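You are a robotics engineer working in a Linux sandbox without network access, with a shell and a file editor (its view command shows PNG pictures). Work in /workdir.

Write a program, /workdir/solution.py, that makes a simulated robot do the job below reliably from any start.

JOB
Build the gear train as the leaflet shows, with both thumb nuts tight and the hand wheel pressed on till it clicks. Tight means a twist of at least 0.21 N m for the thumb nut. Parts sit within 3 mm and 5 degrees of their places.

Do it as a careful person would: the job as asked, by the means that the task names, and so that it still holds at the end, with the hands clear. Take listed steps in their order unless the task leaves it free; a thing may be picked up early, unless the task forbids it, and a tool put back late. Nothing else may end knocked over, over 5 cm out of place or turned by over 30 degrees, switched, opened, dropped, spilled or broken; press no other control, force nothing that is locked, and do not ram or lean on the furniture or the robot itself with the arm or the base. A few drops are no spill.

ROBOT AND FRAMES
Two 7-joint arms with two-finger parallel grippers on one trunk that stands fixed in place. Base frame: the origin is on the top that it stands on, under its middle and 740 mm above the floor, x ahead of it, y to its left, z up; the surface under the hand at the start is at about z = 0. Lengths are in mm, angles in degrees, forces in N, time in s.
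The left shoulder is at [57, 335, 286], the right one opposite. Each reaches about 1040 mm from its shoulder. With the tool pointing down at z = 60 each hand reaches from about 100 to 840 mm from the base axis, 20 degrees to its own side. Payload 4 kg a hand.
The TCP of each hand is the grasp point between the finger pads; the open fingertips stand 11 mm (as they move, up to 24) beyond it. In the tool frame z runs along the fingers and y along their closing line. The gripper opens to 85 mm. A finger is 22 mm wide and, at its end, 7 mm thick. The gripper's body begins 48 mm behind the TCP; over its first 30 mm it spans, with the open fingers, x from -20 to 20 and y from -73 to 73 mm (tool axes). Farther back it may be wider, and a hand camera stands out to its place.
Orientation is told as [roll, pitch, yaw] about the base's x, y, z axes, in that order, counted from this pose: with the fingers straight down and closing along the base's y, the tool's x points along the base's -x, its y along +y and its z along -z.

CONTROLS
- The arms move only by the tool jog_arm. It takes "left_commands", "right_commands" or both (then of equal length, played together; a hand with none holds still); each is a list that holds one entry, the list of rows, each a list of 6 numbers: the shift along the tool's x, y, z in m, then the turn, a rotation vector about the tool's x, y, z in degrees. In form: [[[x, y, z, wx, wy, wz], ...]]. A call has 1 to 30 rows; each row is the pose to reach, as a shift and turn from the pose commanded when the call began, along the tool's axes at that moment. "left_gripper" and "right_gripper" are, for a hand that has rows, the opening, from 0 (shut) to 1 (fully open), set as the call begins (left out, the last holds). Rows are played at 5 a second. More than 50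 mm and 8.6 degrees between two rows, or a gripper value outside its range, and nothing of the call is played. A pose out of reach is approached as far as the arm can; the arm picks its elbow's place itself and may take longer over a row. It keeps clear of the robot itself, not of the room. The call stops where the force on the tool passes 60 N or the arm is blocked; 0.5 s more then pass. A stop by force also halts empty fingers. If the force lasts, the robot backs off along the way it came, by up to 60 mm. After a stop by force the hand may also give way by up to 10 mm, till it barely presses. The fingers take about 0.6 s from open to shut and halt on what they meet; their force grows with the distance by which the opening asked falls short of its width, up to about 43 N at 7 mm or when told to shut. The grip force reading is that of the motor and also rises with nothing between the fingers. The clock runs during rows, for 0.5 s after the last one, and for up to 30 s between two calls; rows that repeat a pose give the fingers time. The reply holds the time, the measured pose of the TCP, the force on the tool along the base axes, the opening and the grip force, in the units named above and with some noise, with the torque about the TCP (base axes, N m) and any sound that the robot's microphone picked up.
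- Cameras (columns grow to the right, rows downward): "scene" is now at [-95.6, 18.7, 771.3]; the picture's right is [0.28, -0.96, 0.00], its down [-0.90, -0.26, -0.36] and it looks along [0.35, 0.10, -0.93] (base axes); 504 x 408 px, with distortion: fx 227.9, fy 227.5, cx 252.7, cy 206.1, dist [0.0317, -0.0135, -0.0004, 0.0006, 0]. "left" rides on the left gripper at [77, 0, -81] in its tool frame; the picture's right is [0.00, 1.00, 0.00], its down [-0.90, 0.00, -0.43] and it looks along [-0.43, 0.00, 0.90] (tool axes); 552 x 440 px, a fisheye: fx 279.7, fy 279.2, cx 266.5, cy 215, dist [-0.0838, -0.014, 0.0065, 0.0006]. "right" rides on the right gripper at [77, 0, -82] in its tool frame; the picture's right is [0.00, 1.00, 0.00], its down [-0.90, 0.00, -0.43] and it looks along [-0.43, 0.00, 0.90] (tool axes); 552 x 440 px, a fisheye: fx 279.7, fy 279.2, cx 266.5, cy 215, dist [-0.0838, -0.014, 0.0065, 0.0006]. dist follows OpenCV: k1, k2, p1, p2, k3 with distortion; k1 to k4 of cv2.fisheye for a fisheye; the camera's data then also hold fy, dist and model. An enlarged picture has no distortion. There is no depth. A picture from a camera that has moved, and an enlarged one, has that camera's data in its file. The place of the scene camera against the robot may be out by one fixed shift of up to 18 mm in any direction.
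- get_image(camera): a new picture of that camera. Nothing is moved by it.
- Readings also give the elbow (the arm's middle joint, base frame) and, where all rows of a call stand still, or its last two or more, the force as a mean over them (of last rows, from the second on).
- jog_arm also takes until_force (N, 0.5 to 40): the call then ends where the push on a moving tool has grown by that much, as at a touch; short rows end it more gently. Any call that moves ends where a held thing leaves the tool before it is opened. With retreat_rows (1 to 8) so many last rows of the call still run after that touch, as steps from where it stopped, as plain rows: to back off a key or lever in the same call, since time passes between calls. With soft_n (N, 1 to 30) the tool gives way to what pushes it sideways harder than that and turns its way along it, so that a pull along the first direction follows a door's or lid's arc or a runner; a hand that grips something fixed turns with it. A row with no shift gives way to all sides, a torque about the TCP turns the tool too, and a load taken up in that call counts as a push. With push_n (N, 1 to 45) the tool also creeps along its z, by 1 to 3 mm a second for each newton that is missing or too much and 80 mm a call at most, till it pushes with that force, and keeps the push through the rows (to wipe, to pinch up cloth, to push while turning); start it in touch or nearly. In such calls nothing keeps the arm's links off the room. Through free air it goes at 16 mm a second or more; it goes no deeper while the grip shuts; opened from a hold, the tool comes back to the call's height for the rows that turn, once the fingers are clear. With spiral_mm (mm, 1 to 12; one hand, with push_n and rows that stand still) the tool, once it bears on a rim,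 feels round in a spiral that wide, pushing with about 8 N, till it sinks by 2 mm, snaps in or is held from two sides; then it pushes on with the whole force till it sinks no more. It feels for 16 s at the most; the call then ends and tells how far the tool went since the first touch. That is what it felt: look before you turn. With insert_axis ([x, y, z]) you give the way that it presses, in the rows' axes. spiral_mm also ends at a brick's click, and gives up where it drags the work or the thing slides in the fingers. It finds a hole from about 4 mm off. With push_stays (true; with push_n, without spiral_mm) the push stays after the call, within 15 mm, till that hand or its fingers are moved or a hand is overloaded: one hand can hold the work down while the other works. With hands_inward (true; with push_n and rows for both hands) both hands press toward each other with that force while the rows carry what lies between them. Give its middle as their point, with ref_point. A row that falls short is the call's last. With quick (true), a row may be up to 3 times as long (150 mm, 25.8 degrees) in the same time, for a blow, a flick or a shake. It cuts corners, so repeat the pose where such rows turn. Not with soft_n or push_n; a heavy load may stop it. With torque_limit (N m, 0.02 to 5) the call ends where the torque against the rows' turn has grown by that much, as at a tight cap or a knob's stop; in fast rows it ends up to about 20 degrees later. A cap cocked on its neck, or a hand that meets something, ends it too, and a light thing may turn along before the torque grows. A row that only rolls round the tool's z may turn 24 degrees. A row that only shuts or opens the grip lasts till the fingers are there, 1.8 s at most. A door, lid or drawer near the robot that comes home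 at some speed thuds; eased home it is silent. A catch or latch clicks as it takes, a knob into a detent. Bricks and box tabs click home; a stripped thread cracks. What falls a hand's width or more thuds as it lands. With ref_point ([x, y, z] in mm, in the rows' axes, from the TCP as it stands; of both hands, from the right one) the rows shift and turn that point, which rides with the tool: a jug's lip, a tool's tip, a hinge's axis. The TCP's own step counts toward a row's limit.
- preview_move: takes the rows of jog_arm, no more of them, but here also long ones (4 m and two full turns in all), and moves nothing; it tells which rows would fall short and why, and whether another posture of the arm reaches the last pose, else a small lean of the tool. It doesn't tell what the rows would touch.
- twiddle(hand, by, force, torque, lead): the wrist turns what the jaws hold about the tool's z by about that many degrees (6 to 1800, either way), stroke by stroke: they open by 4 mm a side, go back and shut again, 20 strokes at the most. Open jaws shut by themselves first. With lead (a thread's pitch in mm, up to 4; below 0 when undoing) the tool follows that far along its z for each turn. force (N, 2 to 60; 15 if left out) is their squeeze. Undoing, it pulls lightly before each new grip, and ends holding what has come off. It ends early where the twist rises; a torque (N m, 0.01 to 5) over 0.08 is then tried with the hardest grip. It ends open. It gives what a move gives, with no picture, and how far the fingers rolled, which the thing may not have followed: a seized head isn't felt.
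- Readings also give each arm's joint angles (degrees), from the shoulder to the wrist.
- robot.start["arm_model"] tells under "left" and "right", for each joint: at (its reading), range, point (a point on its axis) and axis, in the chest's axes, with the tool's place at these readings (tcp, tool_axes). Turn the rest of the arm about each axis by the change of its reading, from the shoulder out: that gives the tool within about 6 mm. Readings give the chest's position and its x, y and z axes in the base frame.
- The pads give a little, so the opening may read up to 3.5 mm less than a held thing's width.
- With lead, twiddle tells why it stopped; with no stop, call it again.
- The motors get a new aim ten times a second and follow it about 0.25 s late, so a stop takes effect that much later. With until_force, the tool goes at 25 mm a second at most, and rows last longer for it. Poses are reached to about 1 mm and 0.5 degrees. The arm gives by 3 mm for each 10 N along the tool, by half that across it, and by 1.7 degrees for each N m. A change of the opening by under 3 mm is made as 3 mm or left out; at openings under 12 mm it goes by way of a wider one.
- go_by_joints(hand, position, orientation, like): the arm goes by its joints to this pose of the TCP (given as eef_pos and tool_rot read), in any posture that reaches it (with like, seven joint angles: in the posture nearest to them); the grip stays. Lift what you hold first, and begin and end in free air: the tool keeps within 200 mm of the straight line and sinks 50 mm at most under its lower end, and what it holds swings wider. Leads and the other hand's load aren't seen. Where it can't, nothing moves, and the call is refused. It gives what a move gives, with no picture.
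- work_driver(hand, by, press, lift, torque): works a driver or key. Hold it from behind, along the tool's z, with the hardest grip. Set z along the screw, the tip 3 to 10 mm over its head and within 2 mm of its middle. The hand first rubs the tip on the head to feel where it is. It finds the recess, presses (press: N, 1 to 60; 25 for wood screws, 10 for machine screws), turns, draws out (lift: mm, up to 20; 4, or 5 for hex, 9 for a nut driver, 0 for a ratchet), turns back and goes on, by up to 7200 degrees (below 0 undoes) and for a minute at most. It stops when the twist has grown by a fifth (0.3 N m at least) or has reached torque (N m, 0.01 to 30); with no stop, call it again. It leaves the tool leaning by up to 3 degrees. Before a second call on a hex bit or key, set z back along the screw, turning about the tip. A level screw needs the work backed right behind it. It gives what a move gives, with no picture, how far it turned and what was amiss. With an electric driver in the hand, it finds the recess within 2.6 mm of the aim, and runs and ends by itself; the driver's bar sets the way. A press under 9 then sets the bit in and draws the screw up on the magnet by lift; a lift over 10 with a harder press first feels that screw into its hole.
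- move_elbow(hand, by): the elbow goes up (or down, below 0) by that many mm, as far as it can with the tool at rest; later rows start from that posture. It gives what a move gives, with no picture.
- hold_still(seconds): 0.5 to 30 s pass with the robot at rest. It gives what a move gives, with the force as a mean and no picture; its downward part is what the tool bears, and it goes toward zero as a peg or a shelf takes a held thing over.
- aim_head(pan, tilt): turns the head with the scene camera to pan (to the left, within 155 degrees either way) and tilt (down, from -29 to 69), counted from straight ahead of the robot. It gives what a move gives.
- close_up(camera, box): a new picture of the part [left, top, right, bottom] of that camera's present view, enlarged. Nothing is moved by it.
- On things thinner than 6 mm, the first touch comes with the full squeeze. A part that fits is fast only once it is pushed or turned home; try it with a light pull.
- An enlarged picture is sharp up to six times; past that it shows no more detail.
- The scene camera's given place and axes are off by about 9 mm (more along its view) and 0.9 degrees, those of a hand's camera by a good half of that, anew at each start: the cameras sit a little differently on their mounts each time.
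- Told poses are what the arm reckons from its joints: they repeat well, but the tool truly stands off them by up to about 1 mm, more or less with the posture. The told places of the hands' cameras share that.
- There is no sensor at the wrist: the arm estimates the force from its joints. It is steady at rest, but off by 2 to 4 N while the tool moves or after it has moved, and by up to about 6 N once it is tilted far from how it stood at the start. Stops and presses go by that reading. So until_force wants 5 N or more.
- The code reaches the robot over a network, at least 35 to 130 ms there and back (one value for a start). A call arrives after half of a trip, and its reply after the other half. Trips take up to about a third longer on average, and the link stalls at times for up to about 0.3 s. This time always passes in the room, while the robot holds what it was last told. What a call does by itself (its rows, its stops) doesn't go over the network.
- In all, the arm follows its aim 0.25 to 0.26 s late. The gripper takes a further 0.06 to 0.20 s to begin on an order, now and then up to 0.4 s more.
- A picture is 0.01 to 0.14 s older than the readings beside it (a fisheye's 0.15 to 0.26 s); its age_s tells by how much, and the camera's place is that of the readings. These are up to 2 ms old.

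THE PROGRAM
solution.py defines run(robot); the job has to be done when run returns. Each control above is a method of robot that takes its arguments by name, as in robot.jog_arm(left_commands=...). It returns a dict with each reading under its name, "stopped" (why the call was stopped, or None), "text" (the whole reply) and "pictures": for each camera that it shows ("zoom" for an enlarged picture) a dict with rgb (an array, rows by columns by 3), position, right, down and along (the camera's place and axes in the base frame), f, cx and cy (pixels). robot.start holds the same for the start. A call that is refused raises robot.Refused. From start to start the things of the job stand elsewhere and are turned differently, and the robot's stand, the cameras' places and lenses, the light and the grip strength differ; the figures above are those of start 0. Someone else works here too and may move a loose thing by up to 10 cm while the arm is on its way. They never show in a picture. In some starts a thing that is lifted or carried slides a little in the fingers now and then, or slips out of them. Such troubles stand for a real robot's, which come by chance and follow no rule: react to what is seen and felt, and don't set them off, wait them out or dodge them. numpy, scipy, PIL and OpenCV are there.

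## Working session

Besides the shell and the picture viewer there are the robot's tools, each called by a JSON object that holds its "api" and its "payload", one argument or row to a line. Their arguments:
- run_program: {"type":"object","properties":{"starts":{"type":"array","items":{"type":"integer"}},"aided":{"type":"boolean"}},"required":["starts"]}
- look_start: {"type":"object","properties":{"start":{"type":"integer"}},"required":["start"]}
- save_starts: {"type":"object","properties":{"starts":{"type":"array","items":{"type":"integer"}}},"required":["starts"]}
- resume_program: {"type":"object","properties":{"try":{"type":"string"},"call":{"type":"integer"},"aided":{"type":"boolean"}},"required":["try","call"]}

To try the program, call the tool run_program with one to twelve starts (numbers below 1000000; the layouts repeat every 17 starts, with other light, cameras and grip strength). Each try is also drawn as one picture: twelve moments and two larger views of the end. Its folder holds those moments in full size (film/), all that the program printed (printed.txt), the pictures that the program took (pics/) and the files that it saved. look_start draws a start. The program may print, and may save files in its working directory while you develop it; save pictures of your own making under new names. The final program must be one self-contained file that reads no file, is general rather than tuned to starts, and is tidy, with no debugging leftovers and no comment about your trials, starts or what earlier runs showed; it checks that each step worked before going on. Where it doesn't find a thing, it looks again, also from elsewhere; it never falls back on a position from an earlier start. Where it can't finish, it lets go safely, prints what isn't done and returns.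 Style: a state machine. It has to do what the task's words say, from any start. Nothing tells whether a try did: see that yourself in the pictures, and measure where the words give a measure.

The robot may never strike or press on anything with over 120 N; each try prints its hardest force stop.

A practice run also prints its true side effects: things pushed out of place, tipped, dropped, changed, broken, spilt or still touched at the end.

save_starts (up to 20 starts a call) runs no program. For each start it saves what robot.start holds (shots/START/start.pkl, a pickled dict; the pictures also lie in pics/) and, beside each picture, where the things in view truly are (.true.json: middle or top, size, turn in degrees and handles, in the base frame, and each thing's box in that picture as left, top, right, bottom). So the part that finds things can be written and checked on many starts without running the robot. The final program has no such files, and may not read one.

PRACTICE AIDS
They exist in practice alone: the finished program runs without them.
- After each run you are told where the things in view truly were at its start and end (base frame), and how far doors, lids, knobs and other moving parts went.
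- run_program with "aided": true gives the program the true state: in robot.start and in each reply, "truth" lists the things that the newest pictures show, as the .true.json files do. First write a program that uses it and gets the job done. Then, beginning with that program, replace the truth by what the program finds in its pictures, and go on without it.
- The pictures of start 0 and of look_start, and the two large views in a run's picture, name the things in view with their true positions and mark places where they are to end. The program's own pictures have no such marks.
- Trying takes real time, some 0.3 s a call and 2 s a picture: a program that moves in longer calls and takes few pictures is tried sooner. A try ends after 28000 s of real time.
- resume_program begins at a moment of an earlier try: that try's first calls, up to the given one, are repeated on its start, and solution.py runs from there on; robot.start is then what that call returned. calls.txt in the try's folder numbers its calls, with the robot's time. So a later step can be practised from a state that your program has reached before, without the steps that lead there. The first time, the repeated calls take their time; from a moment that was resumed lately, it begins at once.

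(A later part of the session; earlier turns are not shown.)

{"api": "run_program", "payload": {
  "starts": [13,15,29,30,32,46],
  "aided": true
}}

```text
start 13: the program crashed; ended at 327 s after 166 calls; force stops 11, the hardest at 96 N; side effects: gears leaflet is still touched; picture: runs/010_start13/film.png
truly, at the start (base frame, mm): red gear middle [413.0, 397.0, 20.0], turned -112.0 degrees; yellow gear middle [524.0, 175.0, 20.0], turned -134.0 degrees; green gear middle [425.0, 261.0, 15.0], turned 136.0 degrees; short spacer middle [497.0, 238.0, 5.0], turned -7.0 degrees; blue pinion middle [107.0, -203.0, 32.0], turned -163.0 degrees; long pillar middle [267.0, -60.0, 21.0], turned 31.0 degrees; long pillar middle [144.0, -152.0, 21.0], turned -119.0 degrees; bearing bridge middle [361.0, 64.0, 19.0], turned -135.0 degrees; thumb nut middle [226.0, -97.0, 8.0], turned -119.0 degrees; thumb nut middle [123.0, 34.0, 8.0], turned -50.0 degrees; hand wheel middle [196.0, 163.0, 11.0], turned -32.0 degrees; leaflet middle [417.0, -105.0, 133.0], turned -137.0 degrees; cordless heat gun power switch middle [694.0, -314.0, 195.0], turned to -12.0 degrees (shut -12.0, open 12.0); cordless heat gun middle [675.0, -355.0, 99.0], turned -115.0 degrees
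truly, at the end (base frame, mm): red gear middle [339.0, 162.0, 32.0], turned -106.0 degrees; yellow gear middle [313.0, 137.0, 32.0], turned -121.0 degrees; green gear middle [288.0, 111.0, 37.0], turned 128.0 degrees; blue pinion middle [107.0, -203.0, 32.0], turned -163.0 degrees; long pillar middle [369.0, 193.0, 31.0], turned 48.0 degrees; long pillar middle [231.0, 55.0, 31.0], turned -113.0 degrees; bearing bridge middle [359.0, 65.0, 19.0], turned -139.0 degrees; thumb nut middle [205.0, -61.0, 8.0], turned -48.0 degrees; thumb nut middle [123.0, 34.0, 8.0], turned -50.0 degrees; hand wheel middle [196.0, 163.0, 11.0], turned -32.0 degrees; leaflet middle [430.0, 109.0, 87.0], turned -135.0 degrees
truly, parts that move: cordless heat gun power switch turns from -12 (shut) to 12 (open) degrees: -12 at the start, -12 to -12 on the way, -12 at the end
53.0] []
bearing bridge right [361.  64.  19.] 45.0 45.0
    held [ 19.7 -76.3 239.1] 21.9
   !! up t 261.9 z 256.7 w 36.3 [ 13.2 -64.6 241.5] tilt 0 yaw -136.0 [16.0, 22.0] ['stops so far: 5, the hardest at 88 N']
   !! up t 263.0 z 255.7 w 13.2 [  1.6 -48.2 240.4] tilt 0 yaw -136.0 [16.0, 22.0] ['stops so far: 6, the hardest at 88 N']
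   !! carried t 264.1 z 255.8 w 3.3 [  3.  -33.8 236.6] tilt 0 yaw -136.0 [16.0, 22.0] ['stops so far: 7, the hardest at 90 N']
   !! above t 267.3 z 239.4 w 6.0 [  3.7 -10.2 227. ] tilt 0 yaw -139.0 [16.0, 22.0] ['stops so far: 10, the hardest at 96 N']
    in t 278.9 z 117.1 w 56.7 [ -3.1  73.4 113. ] tilt 0 yaw -139.0 [16.0, 22.0] ['stops so far: 11, the hardest at 96 N']
    spiral t 295.7 z 143.9 w 52.5 [ -7.3  71.  139.7] tilt 0 yaw -139.0 [16.0, 22.0] ['the right tool went since the first touch: [-0.7, 2.9, 27.1]', 'stops so far: 11, the hardest at 96 N']
    spiral t 312.5 z 147.9 w 42.3 [ -6.6  55.6 151.6] tilt 0 yaw -139.0 [16.0, 22.0] ['the right tool went since the first touch: [-2.9, 0.5, 3.7]', 'stops so far: 11, the hardest at 96 N']
    spiral t 318.4 z 138.6 w 32.7 [ -6.3  30.4 149.5] tilt 0 yaw -139.0 [16.0, 22.0] ['the right tool went since the first touch: [1.6, -1.8, -9.1]', 'stops so far: 11, the hardest at 96 N']
    spiral t 323.6 z 129.7 w 23.1 [ -6.1   1.4 141.2] tilt 0 yaw -139.0 [16.0, 22.0] ['the right tool went since the first touch: [4.7, -5.4, -8.9]', 'stops so far: 11, the hardest at 96 N']
    left t 326.5 z 128.6 w 40.8 [ -6.5   6.8 140.6] tilt 0 yaw -139.0 [16.0, 22.0] ['stops so far: 11, the hardest at 96 N']
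thumb nut right [123.  34.   8.] 15.452010641129688 45.0
Traceback (most recent call last):
  File "solution.py", line 120, in run
    d.goto(h,[X[0],X[1],175],phi,grip=min(1,(w+20)/85)); r=robot.get_image(camera=h); t=near(name,X,r)
    ~~~~~~^^^^^^^^^^^^^^^^^^^^^^^^^^^^^^^^^^^^^^^^^^^^^
  File "solution.py", line 72, in goto
    r=s.call('jog_arm',**kw)
  File "solution.py", line 18, in call
    r=getattr(s.r,name)(**k)
Refused: row 1 steps farther than a row can; nothing moved

start 15: the program ran to its end; ended at 293 s after 200 calls; force stops 0; side effects: none; picture: runs/010_start15/film.png
truly, at the start (base frame, mm): red gear middle [486.0, 226.0, 20.0], turned -88.0 degrees; yellow gear middle [237.0, 183.0, 20.0], turned 30.0 degrees; green gear middle [599.0, 300.0, 15.0], turned -91.0 degrees; short spacer middle [296.0, 254.0, 5.0], turned -107.0 degrees; blue pinion middle [66.0, -150.0, 32.0], turned -94.0 degrees; long pillar middle [270.0, -132.0, 21.0], turned -97.0 degrees; long pillar middle [181.0, 141.0, 21.0], turned -37.0 degrees; bearing bridge middle [361.0, 64.0, 19.0], turned -135.0 degrees; thumb nut middle [250.0, -74.0, 8.0], turned 78.0 degrees; thumb nut middle [113.0, 32.0, 8.0], turned 52.0 degrees; hand wheel middle [372.0, -14.0, 11.0], turned -2.0 degrees; leaflet middle [501.0, -77.0, 133.0], turned -135.0 degrees; cordless heat gun power switch middle [694.0, -314.0, 195.0], turned to -12.0 degrees (shut -12.0, open 12.0); cordless heat gun middle [675.0, -355.0, 99.0], turned -115.0 degrees
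truly, at the end (base frame, mm): red gear middle [339.0, 162.0, 32.0], turned -92.0 degrees; yellow gear middle [313.0, 137.0, 32.0], turned 30.0 degrees; green gear middle [288.0, 111.0, 37.0], turned -101.0 degrees; blue pinion middle [262.0, 85.0, 44.0], turned -80.0 degrees; bearing bridge middle [301.0, 124.0, 56.0], turned -135.0 degrees; thumb nut middle [370.0, 193.0, 74.0], turned 46.0 degrees; thumb nut middle [231.0, 54.0, 74.0], turned 81.0 degrees; hand wheel middle [262.0, 85.0, 78.0], turned -2.0 degrees; leaflet middle [501.0, -77.0, 133.0], turned -135.0 degrees
truly, parts that move: cordless heat gun power switch turns from -12 (shut) to 12 (open) degrees: -12 at the start, -12 to -12 on the way, -12 at the end
  held [-1.2 -0.4 21. ] 43.7
    in t 90.2 z 57.1 w 14.8 [-0.9  0.3 21.1] tilt 0 yaw -100.0 [31.0, 41.0] []
    left t 92.8 z 130.4 w 29.6 [ -0.7  -0.6 113.4] tilt 0 yaw -104.0 [12.0, 22.0] []
green gear left [599. 300.  15.] 56.814282520979226 45.0
    held [-1.  -0.9 31. ] 43.8
    in t 118.8 z 68.1 w 14.3 [-0.5  0.2 31.1] tilt 0 yaw -104.0 [22.0, 52.0] []
    left t 121.7 z 127.9 w 29.1 [ 0.4  0.4 90.9] tilt 0 yaw -104.0 [22.0, 52.0] []
blue pinion left [  66. -150.   32.] -149.2838400545296 -135.0
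    held [-1.2 -0.5 34.6] 43.8
    in t 143.8 z 78.6 w 11.7 [-0.2  0.7 34.6] tilt 0 yaw -79.0 [12.0, 76.0] []
    left t 146.9 z 127.7 w 26.5 [ 1.3  0.7 83.7] tilt 0 yaw -79.0 [12.0, 76.0] []
long pillar right [181. 141.  21.] 45.59226790549771 45.0
    held [ 0.4 -0.  18. ] 43.3
    in t 175.0 z 111.0 w 17.7 [ 0.5  0.1 18. ] tilt 1 yaw -38.0 [72.0, 115.0] []
    spiral t 181.7 z 49.1 w 17.7 [ 0.2 -0.1 18.1] tilt 0 yaw -36.0 [10.0, 53.0] ['the right tool went since the first touch: [-0.2, -1.4, -62.1]']
    left t 184.6 z 130.4 w 32.5 [ 0.4 -0.  99.4] tilt 0 yaw -36.0 [10.0, 53.0] []
long pillar right [ 270. -132.   21.] 73.31531568210372 45.0
    held [-0.1 -0.5 18.1] 43.7
    in t 205.0 z 49.2 w 17.7 [-0.3 -0.7 18.2] tilt 0 yaw -125.0 [10.0, 53.0] []
    left t 208.2 z 128.4 w 32.5 [-0.5 -0.  97.4] tilt 0 yaw -125.0 [10.0, 53.0] []
bearing bridge right [361.  64.  19.] 45.0 45.0
    held [-0.3  0.1 17.8] 44.0
    in t 224.3 z 73.5 w 26.0 [-0.5 -0.1 17.5] tilt 0 yaw -135.0 [53.0, 59.0] []
    left t 227.1 z 130.9 w 40.3 [ 0.4 -1.2 74.9] tilt 0 yaw -135.0 [53.0, 59.0] []
thumb nut right [250. -74.   8.] 53.41765717701316 45.0
    held [-0.3 -0.2 18.9] 44.4
    in t 244.7 z 98.3 w 27.6 [ 0.4 -0.2 19.3] tilt 0 yaw 69.0 [71.0, 87.0] []
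    turned t 248.1 z 93.1 w 27.6 [ 0.4 -0.1 19.1] tilt 0 yaw 46.0 [66.0, 81.0] []
    left t 250.8 z 126.5 w 42.4 [-0.4 -0.1 52.5] tilt 0 yaw 46.0 [66.0, 81.0] []
thumb nut right [113.  32.   8.] 15.81137093013845 45.0
    held [-0.4 -0.1 18.3] 43.9
    in t 267.2 z 92.3 w 26.8 [-1.  -0.3 18.3] tilt 0 yaw 81.0 [66.0, 81.0] []
    left t 269.5 z 130.5 w 41.6 [-0.4  0.1 56.5] tilt 0 yaw 81.0 [66.0, 81.0] []
hand wheel right [372. -14.  11.] 45.36493633573065 45.0
    held [ 0.4  0.1 17.4] 43.7
    in t 286.3 z 103.6 w 35.6 [ 0.1 -0.6 17.6] tilt 0 yaw -2.0 [75.0, 97.0] []
    pressed t 289.2 z 93.9 w 35.6 [ 0.3 -0.4 16.9] tilt 6 yaw -3.0 [64.0, 91.0] []
    left t 292.5 z 113.3 w 48.9 [-2.2  0.4 35.3] tilt 0 yaw -2.0 [67.0, 89.0] []

start 29: the program ran to its end; ended at 278 s after 192 calls; force stops 0; side effects: none; picture: runs/010_start29/film.png
truly, at the start (base frame, mm): red gear middle [421.0, 345.0, 20.0], turned -49.0 degrees; yellow gear middle [459.0, 427.0, 20.0], turned -180.0 degrees; green gear middle [258.0, 262.0, 15.0], turned 114.0 degrees; short spacer middle [423.0, 266.0, 5.0], turned 136.0 degrees; blue pinion middle [187.0, 177.0, 32.0], turned -10.0 degrees; long pillar middle [102.0, 121.0, 21.0], turned 4.0 degrees; long pillar middle [366.0, -14.0, 21.0], turned -68.0 degrees; bearing bridge middle [361.0, 64.0, 19.0], turned -135.0 degrees; thumb nut middle [432.0, 49.0, 8.0], turned 48.0 degrees; thumb nut middle [283.0, -65.0, 8.0], turned -13.0 degrees; hand wheel middle [113.0, -3.0, 11.0], turned -171.0 degrees; leaflet middle [501.0, -77.0, 133.0], turned -135.0 degrees
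truly, at the end (base frame, mm): red gear middle [339.0, 162.0, 32.0], turned -36.0 degrees; yellow gear middle [543.0, 459.0, 20.0], turned 173.0 degrees; green gear middle [288.0, 111.0, 37.0], turned 104.0 degrees; short spacer middle [288.0, 111.0, 17.0], turned 69.0 degrees; blue pinion middle [262.0, 85.0, 44.0], turned 14.0 degrees; long pillar middle [231.0, 55.0, 31.0], turned -7.0 degrees; bearing bridge middle [301.0, 124.0, 56.0], turned -135.0 degrees; thumb nut middle [370.0, 193.0, 74.0], turned 21.0 degrees; thumb nut middle [231.0, 54.0, 74.0], turned -18.0 degrees; hand wheel middle [262.0, 85.0, 77.0], turned -132.0 degrees; leaflet middle [501.0, -77.0, 133.0], turned -135.0 degrees
truly, parts that move: cordless heat gun power switch turns from -12 (shut) to 12 (open) degrees: -12 at the start, -12 to -12 on the way, -12 at the end
ion right [187. 177.  32.] 45.937169165298315 45.0
    held [-0.4 -0.8 34.8] 48.0
    in t 126.3 z 78.6 w 11.6 [-0.1 -0.9 34.6] tilt 0 yaw -11.0 [12.0, 76.0] []
    left t 129.2 z 128.3 w 26.5 [-0.7 -0.7 84.3] tilt 0 yaw -10.0 [12.0, 76.0] []
long pillar right [366. -14.  21.] 45.92107465855061 45.0
    held [ 0.  -0.3 17.8] 48.1
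    in t 145.8 z 110.4 w 16.7 [-0.8 -0.5 17.4] tilt 0 yaw -68.0 [72.0, 115.0] []
    spiral t 148.6 z 97.4 w 16.7 [-0.1 -1.2 17.4] tilt 0 yaw -68.0 [59.0, 102.0] ['the right tool went since the first touch: [-0.3, -0.5, -12.3]']
    spiral t 157.8 z 48.6 w 16.7 [-0.3 -0.7 17.6] tilt 0 yaw -68.0 [10.0, 53.0] ['the right tool went since the first touch: [0.6, -0.6, -49.0]']
    left t 160.7 z 130.3 w 31.6 [-1.6 -0.6 99.3] tilt 0 yaw -68.0 [10.0, 53.0] []
long pillar right [102. 121.  21.] 54.67959616540995 45.0
    held [-0.4 -0.2 18.4] 47.6
    in t 178.6 z 98.4 w 18.0 [-0.1 -0.3 18.4] tilt 0 yaw -6.0 [59.0, 102.0] []
    spiral t 184.7 z 49.5 w 18.0 [ 0.2 -0.4 18.5] tilt 0 yaw -6.0 [10.0, 53.0] ['the right tool went since the first touch: [0.7, -0.6, -49.0]']
    left t 187.4 z 130.0 w 31.6 [-0.6 -0.1 99. ] tilt 0 yaw -6.0 [10.0, 53.0] []
bearing bridge right [361.  64.  19.] 45.0 45.0
    held [ 0.4 -0.5 17.8] 48.1
    in t 202.7 z 76.6 w 25.8 [-0.4 -1.2 17.6] tilt 2 yaw -135.0 [53.0, 65.0] []
    spiral t 213.1 z 73.3 w 25.8 [ 0.5 -0.3 17.3] tilt 1 yaw -135.0 [53.0, 59.0] ['the right tool went since the first touch: [1.2, -1.3, -3.4]']
    left t 215.7 z 130.7 w 40.5 [ 0.4  0.7 74.7] tilt 0 yaw -135.0 [53.0, 59.0] []
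thumb nut right [432.  49.   8.] 45.53403307895209 45.0
    held [ 0.5  0.2 17.5] 47.8
    in t 232.7 z 96.8 w 26.9 [ 0.5 -0.3 17.8] tilt 1 yaw 46.0 [71.0, 87.0] []
    turned t 236.0 z 91.2 w 26.9 [ 0.2 -0.4 17.2] tilt 0 yaw 21.0 [66.0, 81.0] []
    left t 238.8 z 129.7 w 42.5 [-0.   0.3 55.7] tilt 0 yaw 21.0 [66.0, 81.0] []
thumb nut right [283. -65.   8.] 49.919072383064986 45.0
    held [-0.4  0.2 17.9] 48.0
    in t 253.2 z 92.2 w 27.5 [-0.7 -0.3 18.2] tilt 0 yaw -18.0 [66.0, 81.0] []
    left t 255.6 z 130.9 w 42.5 [-0.6  0.1 56.9] tilt 0 yaw -18.0 [66.0, 81.0] []
hand wheel right [113.  -3.  11.] -1.5207696611437658 45.0
    held [ 0.5 -0.9 17.8] 47.7
    in t 272.3 z 104.7 w 35.7 [ 1.1 -0.4 17.7] tilt 1 yaw -124.0 [76.0, 98.0] []
    pressed t 275.3 z 87.5 w 34.7 [-1.9  0.2 10.5] tilt 5 yaw -132.0 [65.0, 90.0] ['heard: snap']
    left t 278.3 z 115.1 w 49.3 [-2.2 -0.3 38.1] tilt 0 yaw -132.0 [66.0, 88.0] []

start 30: the program crashed; ended at 121 s after 82 calls; force stops 0; side effects: none; picture: runs/010_start30/film.png
truly, at the start (base frame, mm): red gear middle [413.0, 397.0, 20.0], turned -112.0 degrees; yellow gear middle [524.0, 175.0, 20.0], turned -134.0 degrees; green gear middle [425.0, 261.0, 15.0], turned 136.0 degrees; short spacer middle [497.0, 238.0, 5.0], turned -7.0 degrees; blue pinion middle [107.0, -203.0, 32.0], turned -163.0 degrees; long pillar middle [267.0, -60.0, 21.0], turned 31.0 degrees; long pillar middle [144.0, -152.0, 21.0], turned -119.0 degrees; bearing bridge middle [361.0, 64.0, 19.0], turned -135.0 degrees; thumb nut middle [226.0, -97.0, 8.0], turned -119.0 degrees; thumb nut middle [123.0, 34.0, 8.0], turned -50.0 degrees; hand wheel middle [196.0, 163.0, 11.0], turned -32.0 degrees; leaflet middle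 [417.0, -105.0, 133.0], turned -137.0 degrees; cordless heat gun power switch middle [694.0, -314.0, 195.0], turned to -12.0 degrees (shut -12.0, open 12.0); cordless heat gun middle [675.0, -355.0, 99.0], turned -115.0 degrees; pliers middle [812.0, -104.0, 18.0], turned 45.0 degrees
truly, at the end (base frame, mm): red gear middle [339.0, 162.0, 32.0], turned -104.0 degrees; yellow gear middle [313.0, 137.0, 32.0], turned -125.0 degrees; green gear middle [288.0, 111.0, 37.0], turned 131.0 degrees; short spacer middle [288.0, 111.0, 17.0], turned -21.0 degrees; blue pinion middle [107.0, -203.0, 32.0], turned -163.0 degrees; long pillar middle [267.0, -60.0, 21.0], turned 31.0 degrees; long pillar middle [144.0, -152.0, 21.0], turned -119.0 degrees; bearing bridge middle [361.0, 64.0, 19.0], turned -135.0 degrees; thumb nut middle [226.0, -97.0, 8.0], turned -119.0 degrees; thumb nut middle [123.0, 34.0, 8.0], turned -50.0 degrees; hand wheel middle [196.0, 163.0, 11.0], turned -32.0 degrees; leaflet middle [417.0, -105.0, 133.0], turned -137.0 degrees; cordless heat gun power switch middle [694.0, -314.0, 195.0], turned to -12.0 degrees (shut -12.0, open 12.0); build plate middle [474.0, -588.0, 20.0], turned 45.0 degrees; cordless heat gun middle [675.0, -355.0, 99.0], turned -115.0 degrees
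truly, parts that move: cordless heat gun power switch turns from -12 (shut) to 12 (open) degrees: -12 at the start, -12 to -12 on the way, -12 at the end
red gear left [413. 397.  20.] 40.74700078943465 45.0
    held [ 0.7  0.  17.8] 45.1
    in t 34.8 z 50.1 w 13.9 [ 0.7  0.  18.1] tilt 0 yaw -109.0 [12.0, 52.0] []
    left t 37.9 z 129.6 w 28.7 [ 0.4 -0.4 97.6] tilt 0 yaw -109.0 [12.0, 52.0] []
yellow gear left [524. 175.  20.] 41.528014479254615 45.0
    held [-0.3  0.3 26. ] 45.3
    in t 58.2 z 65.8 w 14.9 [-1.   0.2 25.8] tilt 0 yaw -131.0 [20.0, 60.0] []
    turned t 61.8 z 65.7 w 14.9 [-0.9  0.4 25.7] tilt 0 yaw -155.0 [19.0, 60.0] []
    turned t 65.2 z 65.8 w 14.9 [-0.9  0.3 25.8] tilt 0 yaw -131.0 [20.0, 60.0] []
    turned t 68.8 z 65.6 w 14.9 [-1.   0.5 25.6] tilt 1 yaw -154.0 [19.0, 60.0] []
    turned t 72.4 z 65.3 w 14.9 [-1.1  0.2 26.3] tilt 1 yaw -131.0 [19.0, 60.0] []
    left t 75.3 z 130.1 w 28.7 [-0.3 -1.  98.1] tilt 0 yaw -125.0 [12.0, 52.0] []
short spacer left [497. 238.   5.] 48.11134196037202 45.0
    held [-0.8  0.1 20.4] 45.6
    in t 94.9 z 58.1 w 14.9 [-1.1 -0.5 20.1] tilt 0 yaw -11.0 [33.0, 43.0] []
    left t 97.5 z 129.4 w 29.7 [ -0.1   0.  112.4] tilt 0 yaw -21.0 [12.0, 22.0] []
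green gear left [425. 261.  15.] 49.2950691103406 45.0
    held [-0.1 -0.7 30.3] 45.9
    in t 117.1 z 67.0 w 14.9 [-0.1  0.1 30. ] tilt 0 yaw 131.0 [22.0, 52.0] []
    left t 119.7 z 130.1 w 28.7 [-0.8 -0.2 93.1] tilt 0 yaw 131.0 [22.0, 52.0] []
blue pinion left [ 107. -203.   32.] -144.96068619083326 -135.0
Traceback (most recent call last):
  File "solution.py", line 120, in run
    d.goto(h,[X[0],X[1],175],phi,grip=min(1,(w+20)/85)); r=robot.get_image(camera=h); t=near(name,X,r)
    ~~~~~~^^^^^^^^^^^^^^^^^^^^^^^^^^^^^^^^^^^^^^^^^^^^^
  File "solution.py", line 72, in goto
    r=s.call('jog_arm',**kw)
  File "solution.py", line 18, in call
    r=getattr(s.r,name)(**k)
Refused: row 1 steps farther than a row can; nothing moved

start 32: the program crashed; ended at 119 s after 78 calls; force stops 0; side effects: none; picture: runs/010_start32/film.png
truly, at the start (base frame, mm): red gear middle [486.0, 225.0, 20.0], turned -88.0 degrees; yellow gear middle [237.0, 183.0, 20.0], turned 30.0 degrees; green gear middle [599.0, 300.0, 15.0], turned -91.0 degrees; short spacer middle [296.0, 254.0, 5.0], turned -107.0 degrees; blue pinion middle [66.0, -150.0, 32.0], turned -94.0 degrees; long pillar middle [270.0, -132.0, 21.0], turned -97.0 degrees; long pillar middle [181.0, 141.0, 21.0], turned -37.0 degrees; bearing bridge middle [361.0, 64.0, 19.0], turned -135.0 degrees; thumb nut middle [250.0, -74.0, 8.0], turned 78.0 degrees; thumb nut middle [113.0, 32.0, 8.0], turned 52.0 degrees; hand wheel middle [372.0, -14.0, 11.0], turned -2.0 degrees; leaflet middle [501.0, -77.0, 133.0], turned -135.0 degrees; cordless heat gun power switch middle [694.0, -314.0, 195.0], turned to -12.0 degrees (shut -12.0, open 12.0); cordless heat gun middle [675.0, -355.0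, 99.0], turned -115.0 degrees
truly, at the end (base frame, mm): red gear middle [339.0, 162.0, 32.0], turned -64.0 degrees; yellow gear middle [313.0, 137.0, 32.0], turned 9.0 degrees; green gear middle [288.0, 111.0, 37.0], turned -133.0 degrees; short spacer middle [288.0, 111.0, 17.0], turned -97.0 degrees; blue pinion middle [66.0, -150.0, 32.0], turned -94.0 degrees; long pillar middle [270.0, -132.0, 21.0], turned -97.0 degrees; long pillar middle [181.0, 141.0, 21.0], turned -37.0 degrees; bearing bridge middle [361.0, 64.0, 19.0], turned -135.0 degrees; thumb nut middle [250.0, -74.0, 8.0], turned 78.0 degrees; thumb nut middle [113.0, 32.0, 8.0], turned 52.0 degrees; hand wheel middle [372.0, -14.0, 11.0], turned -2.0 degrees; leaflet middle [501.0, -77.0, 133.0], turned -135.0 degrees; cordless heat gun power switch middle [694.0, -314.0, 195.0], turned to -12.0 degrees (shut -12.0, open 12.0); build plate middle [474.0, -588.0, 20.0], turned 45.0 degrees; cordless heat gun middle [675.0, -355.0, 99.0], turned -115.0 degrees
truly, parts that move: cordless heat gun power switch turns from -12 (shut) to 12 (open) degrees: -12 at the start, -12 to -12 on the way, -12 at the end
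red gear left [486. 225.  20.] 46.15379158817347 45.0
    held [-0.4 -0.5 17.2] 45.4
    in t 35.4 z 49.0 w 14.9 [-0.3 -0.1 17. ] tilt 0 yaw -82.0 [12.0, 52.0] []
    left t 38.5 z 129.9 w 29.7 [-0.6 -0.5 97.9] tilt 0 yaw -82.0 [12.0, 52.0] []
yellow gear right [237. 183.  20.] 40.96406853823005 45.0
    held [-0.2 -0.3 26.2] 45.8
    in t 64.1 z 65.3 w 14.3 [-0.3 -1.1 26.3] tilt 0 yaw 31.0 [19.0, 60.0] []
    turned t 67.4 z 58.1 w 14.3 [-0.8 -0.9 26.1] tilt 0 yaw 7.0 [12.0, 52.0] []
    left t 70.3 z 128.3 w 29.2 [-1.2 -0.  96.3] tilt 0 yaw 7.0 [12.0, 52.0] []
short spacer right [296. 254.   5.] 37.99589402608332 45.0
    held [-1.6 -0.8 22.2] 45.5
    in t 84.1 z 57.0 w 14.9 [-1.2 -0.2 22. ] tilt 1 yaw -100.0 [30.0, 40.0] []
    left t 86.7 z 130.6 w 29.7 [ -1.   -0.2 113.6] tilt 0 yaw -97.0 [12.0, 22.0] []
green gear left [599. 300.  15.] 56.814282520979226 45.0
    held [ 0.3 -0.2 30.9] 46.0
    in t 110.7 z 75.3 w 14.0 [ 0.3 -0.1 30.3] tilt 1 yaw -109.0 [29.0, 60.0] []
    turned t 114.5 z 67.8 w 14.0 [-0.2 -0.  30.8] tilt 0 yaw -133.0 [22.0, 52.0] []
    left t 117.4 z 127.9 w 28.9 [-0.2  0.6 90.9] tilt 0 yaw -133.0 [22.0, 52.0] []
blue pinion left [  66. -150.   32.] -149.2838400545296 -135.0
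Traceback (most recent call last):
  File "solution.py", line 120, in run
    d.goto(h,[X[0],X[1],175],phi,grip=min(1,(w+20)/85)); r=robot.get_image(camera=h); t=near(name,X,r)
    ~~~~~~^^^^^^^^^^^^^^^^^^^^^^^^^^^^^^^^^^^^^^^^^^^^^
  File "solution.py", line 72, in goto
    r=s.call('jog_arm',**kw)
  File "solution.py", line 18, in call
    r=getattr(s.r,name)(**k)
Refused: row 1 steps farther than a row can; nothing moved

start 46: the program ran to its end; ended at 310 s after 197 calls; force stops 0; side effects: none; picture: runs/010_start46/film.png
truly, at the start (base frame, mm): red gear middle [421.0, 345.0, 20.0], turned -49.0 degrees; yellow gear middle [459.0, 427.0, 20.0], turned -180.0 degrees; green gear middle [258.0, 262.0, 15.0], turned 114.0 degrees; short spacer middle [423.0, 266.0, 5.0], turned 136.0 degrees; blue pinion middle [187.0, 177.0, 32.0], turned -10.0 degrees; long pillar middle [102.0, 121.0, 21.0], turned 4.0 degrees; long pillar middle [366.0, -14.0, 21.0], turned -68.0 degrees; bearing bridge middle [361.0, 64.0, 19.0], turned -135.0 degrees; thumb nut middle [432.0, 49.0, 8.0], turned 48.0 degrees; thumb nut middle [283.0, -65.0, 8.0], turned -13.0 degrees; hand wheel middle [113.0, -3.0, 11.0], turned -171.0 degrees; leaflet middle [501.0, -77.0, 133.0], turned -135.0 degrees
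truly, at the end (base frame, mm): red gear middle [339.0, 162.0, 32.0], turned -40.0 degrees; yellow gear middle [313.0, 137.0, 32.0], turned 179.0 degrees; green gear middle [288.0, 111.0, 37.0], turned 137.0 degrees; short spacer middle [288.0, 111.0, 17.0], turned 117.0 degrees; blue pinion middle [262.0, 85.0, 44.0], turned -11.0 degrees; bearing bridge middle [301.0, 124.0, 56.0], turned -135.0 degrees; thumb nut middle [370.0, 193.0, 74.0], turned 45.0 degrees; thumb nut middle [231.0, 54.0, 74.0], turned -19.0 degrees; hand wheel middle [262.0, 85.0, 77.0], turned -125.0 degrees; leaflet middle [501.0, -77.0, 133.0], turned -135.0 degrees
truly, parts that move: cordless heat gun power switch turns from -12 (shut) to 12 (open) degrees: -12 at the start, -12 to -12 on the way, -12 at the end
w 28.8 [-0.8 -0.2 90.6] tilt 0 yaw 138.0 [22.0, 52.0] []
blue pinion right [187. 177.  32.] 45.937169165298315 45.0
    held [-0.4 -0.  34.3] 40.5
    in t 152.8 z 78.2 w 11.5 [-0.2 -0.3 34.2] tilt 0 yaw -11.0 [12.0, 76.0] []
    left t 155.9 z 130.0 w 26.5 [-0.5 -0.7 86. ] tilt 0 yaw -11.0 [12.0, 76.0] []
long pillar right [366. -14.  21.] 45.92107465855061 45.0
    held [ 0.7  0.2 17.1] 41.0
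    in t 175.0 z 108.9 w 16.7 [ 0.1  0.2 16.9] tilt 0 yaw -68.0 [71.0, 114.0] []
    spiral t 179.0 z 97.0 w 16.7 [ 1.3  0.2 17. ] tilt 0 yaw -68.0 [59.0, 102.0] ['the right tool went since the first touch: [0.1, -0.8, -12.6]']
    spiral t 186.4 z 48.0 w 16.7 [ 0.6 -0.  17. ] tilt 0 yaw -68.0 [10.0, 53.0] ['the right tool went since the first touch: [-0.7, 0.5, -49.0]']
    left t 189.3 z 130.4 w 31.7 [ 0.2 -0.6 99.4] tilt 0 yaw -68.0 [10.0, 53.0] []
long pillar right [102. 121.  21.] 54.67959616540995 45.0
    held [ 0.6  0.4 17.7] 40.8
    in t 207.4 z 97.3 w 18.0 [ 0.5  0.7 17.3] tilt 1 yaw -6.0 [59.0, 102.0] []
    spiral t 214.0 z 48.5 w 18.0 [ 0.8  0.  17.5] tilt 0 yaw -6.0 [10.0, 53.0] ['the right tool went since the first touch: [-0.2, -0.6, -49.0]']
    left t 217.1 z 130.4 w 31.7 [ 0.2 -0.2 99.4] tilt 0 yaw -6.0 [10.0, 53.0] []
bearing bridge right [361.  64.  19.] 45.0 45.0
    held [-1.  -0.5 18. ] 41.3
    in t 235.6 z 73.8 w 25.9 [-0.5 -0.1 17.8] tilt 0 yaw -135.0 [53.0, 59.0] []
    left t 238.7 z 128.0 w 39.6 [-0.3  0.1 72. ] tilt 0 yaw -135.0 [53.0, 59.0] []
thumb nut right [432.  49.   8.] 45.53403307895209 45.0
    held [ 0.2 -0.4 18.4] 40.8
    in t 254.7 z 98.1 w 26.8 [ 0.   0.  19.1] tilt 0 yaw 48.0 [72.0, 87.0] []
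    turned t 258.4 z 97.8 w 26.8 [-0.5  0.4 18.8] tilt 0 yaw 24.0 [72.0, 87.0] []
    turned t 261.9 z 92.1 w 26.8 [-0.3 -0.1 18.1] tilt 0 yaw 45.0 [66.0, 81.0] []
    left t 264.8 z 128.5 w 41.6 [-0.3 -0.4 54.5] tilt 0 yaw 45.0 [66.0, 81.0] []
thumb nut right [283. -65.   8.] 49.919072383064986 45.0
    held [-0.5  0.4 18.3] 40.8
    in t 283.4 z 92.7 w 27.5 [-1.1  0.3 18.7] tilt 0 yaw -19.0 [66.0, 81.0] []
    left t 285.9 z 130.3 w 42.5 [-1.1  0.4 56.3] tilt 0 yaw -19.0 [66.0, 81.0] []
hand wheel right [113.  -3.  11.] -1.5207696611437658 45.0
    held [-0.   0.4 17.7] 40.6
    in t 303.5 z 95.9 w 35.6 [-0.5 -0.1 17.9] tilt 0 yaw -124.0 [67.0, 89.0] []
    pressed t 306.5 z 94.2 w 35.6 [-0.1  0.  17.2] tilt 2 yaw -124.0 [65.0, 88.0] ['heard: snap']
    left t 309.5 z 115.7 w 48.8 [-1.3  0.4 38.7] tilt 0 yaw -125.0 [66.0, 88.0] []
```

```bash
cd /workdir; ls runs; ls work
```

```text
002_start3
003_start3
004_start3
005_start3
006_start3
007_start3
008_start12
009_start12
010_start13
010_start15
010_start29
010_start30
010_start32
010_start46
cal1.py
cal2.py
dev.py
e1.py
e2.py
e3.py
e4.py
e5.py
e6.py
e7.py
m.png
m1.png
m2.png
m3r.npy
m3r_b.npy
meas.py
meas2.py
meas3.py
meas4.py
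mk.sh
mont.py
vis.py
```

```bash
cd /workdir; grep -n -E '!!|LOST|MOVED|unseen|heard' runs/010_*/printed.txt | cut -c1-220 | head -80
```

```text
runs/010_start13/printed.txt:26:   !! carried t 159.8 z 160.4 w 0.0 [314.3 -95.9 127.6] tilt 0 yaw -163.0 [0.0, 64.0] []
runs/010_start13/printed.txt:27:   !! above t 162.9 z 116.4 w 0.0 [315.6 -92.6  82.9] tilt 0 yaw -163.0 [0.0, 64.0] []
runs/010_start13/printed.txt:28:LOST {'name': 'blue pinion', 'centre': [107.0, -203.0, 32.0], 'size': [28.0, 27.0, 64.0], 'yaw': -163.0, 'tilt': 0, 'foot_top_z': [0.0, 64.0]}
runs/010_start13/printed.txt:42:   !! up t 261.9 z 256.7 w 36.3 [ 13.2 -64.6 241.5] tilt 0 yaw -136.0 [16.0, 22.0] ['stops so far: 5, the hardest at 88 N']
runs/010_start13/printed.txt:43:   !! up t 263.0 z 255.7 w 13.2 [  1.6 -48.2 240.4] tilt 0 yaw -136.0 [16.0, 22.0] ['stops so far: 6, the hardest at 88 N']
runs/010_start13/printed.txt:44:   !! carried t 264.1 z 255.8 w 3.3 [  3.  -33.8 236.6] tilt 0 yaw -136.0 [16.0, 22.0] ['stops so far: 7, the hardest at 90 N']
runs/010_start13/printed.txt:45:   !! above t 267.3 z 239.4 w 6.0 [  3.7 -10.2 227. ] tilt 0 yaw -139.0 [16.0, 22.0] ['stops so far: 10, the hardest at 96 N']
runs/010_start29/printed.txt:7:   !! up t 46.1 z 65.8 w 0.0 [82.7 34.2 45.8] tilt 0 yaw 173.0 [0.0, 40.0] []
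runs/010_start29/printed.txt:8:   !! up t 47.2 z 141.0 w 0.0 [ 83.   34.6 121.1] tilt 0 yaw 173.0 [0.0, 40.0] []
runs/010_start29/printed.txt:9:   !! carried t 50.0 z 141.4 w 0.0 [390.6 -65.4 120. ] tilt 0 yaw 173.0 [0.0, 40.0] []
runs/010_start29/printed.txt:10:   !! above t 51.9 z 112.9 w 0.0 [389.9 -65.3  94.3] tilt 0 yaw 173.0 [0.0, 40.0] []
runs/010_start29/printed.txt:11:LOST {'name': 'yellow gear', 'centre': [543.0, 459.0, 20.0], 'size': [52.0, 52.0, 40.0], 'yaw': 173.0, 'tilt': 0, 'foot_top_z': [0.0, 40.0]}
runs/010_start29/printed.txt:53:    pressed t 275.3 z 87.5 w 34.7 [-1.9  0.2 10.5] tilt 5 yaw -132.0 [65.0, 90.0] ['heard: snap']
runs/010_start46/printed.txt:53:    pressed t 306.5 z 94.2 w 35.6 [-0.1  0.  17.2] tilt 2 yaw -124.0 [65.0, 88.0] ['heard: snap']
```

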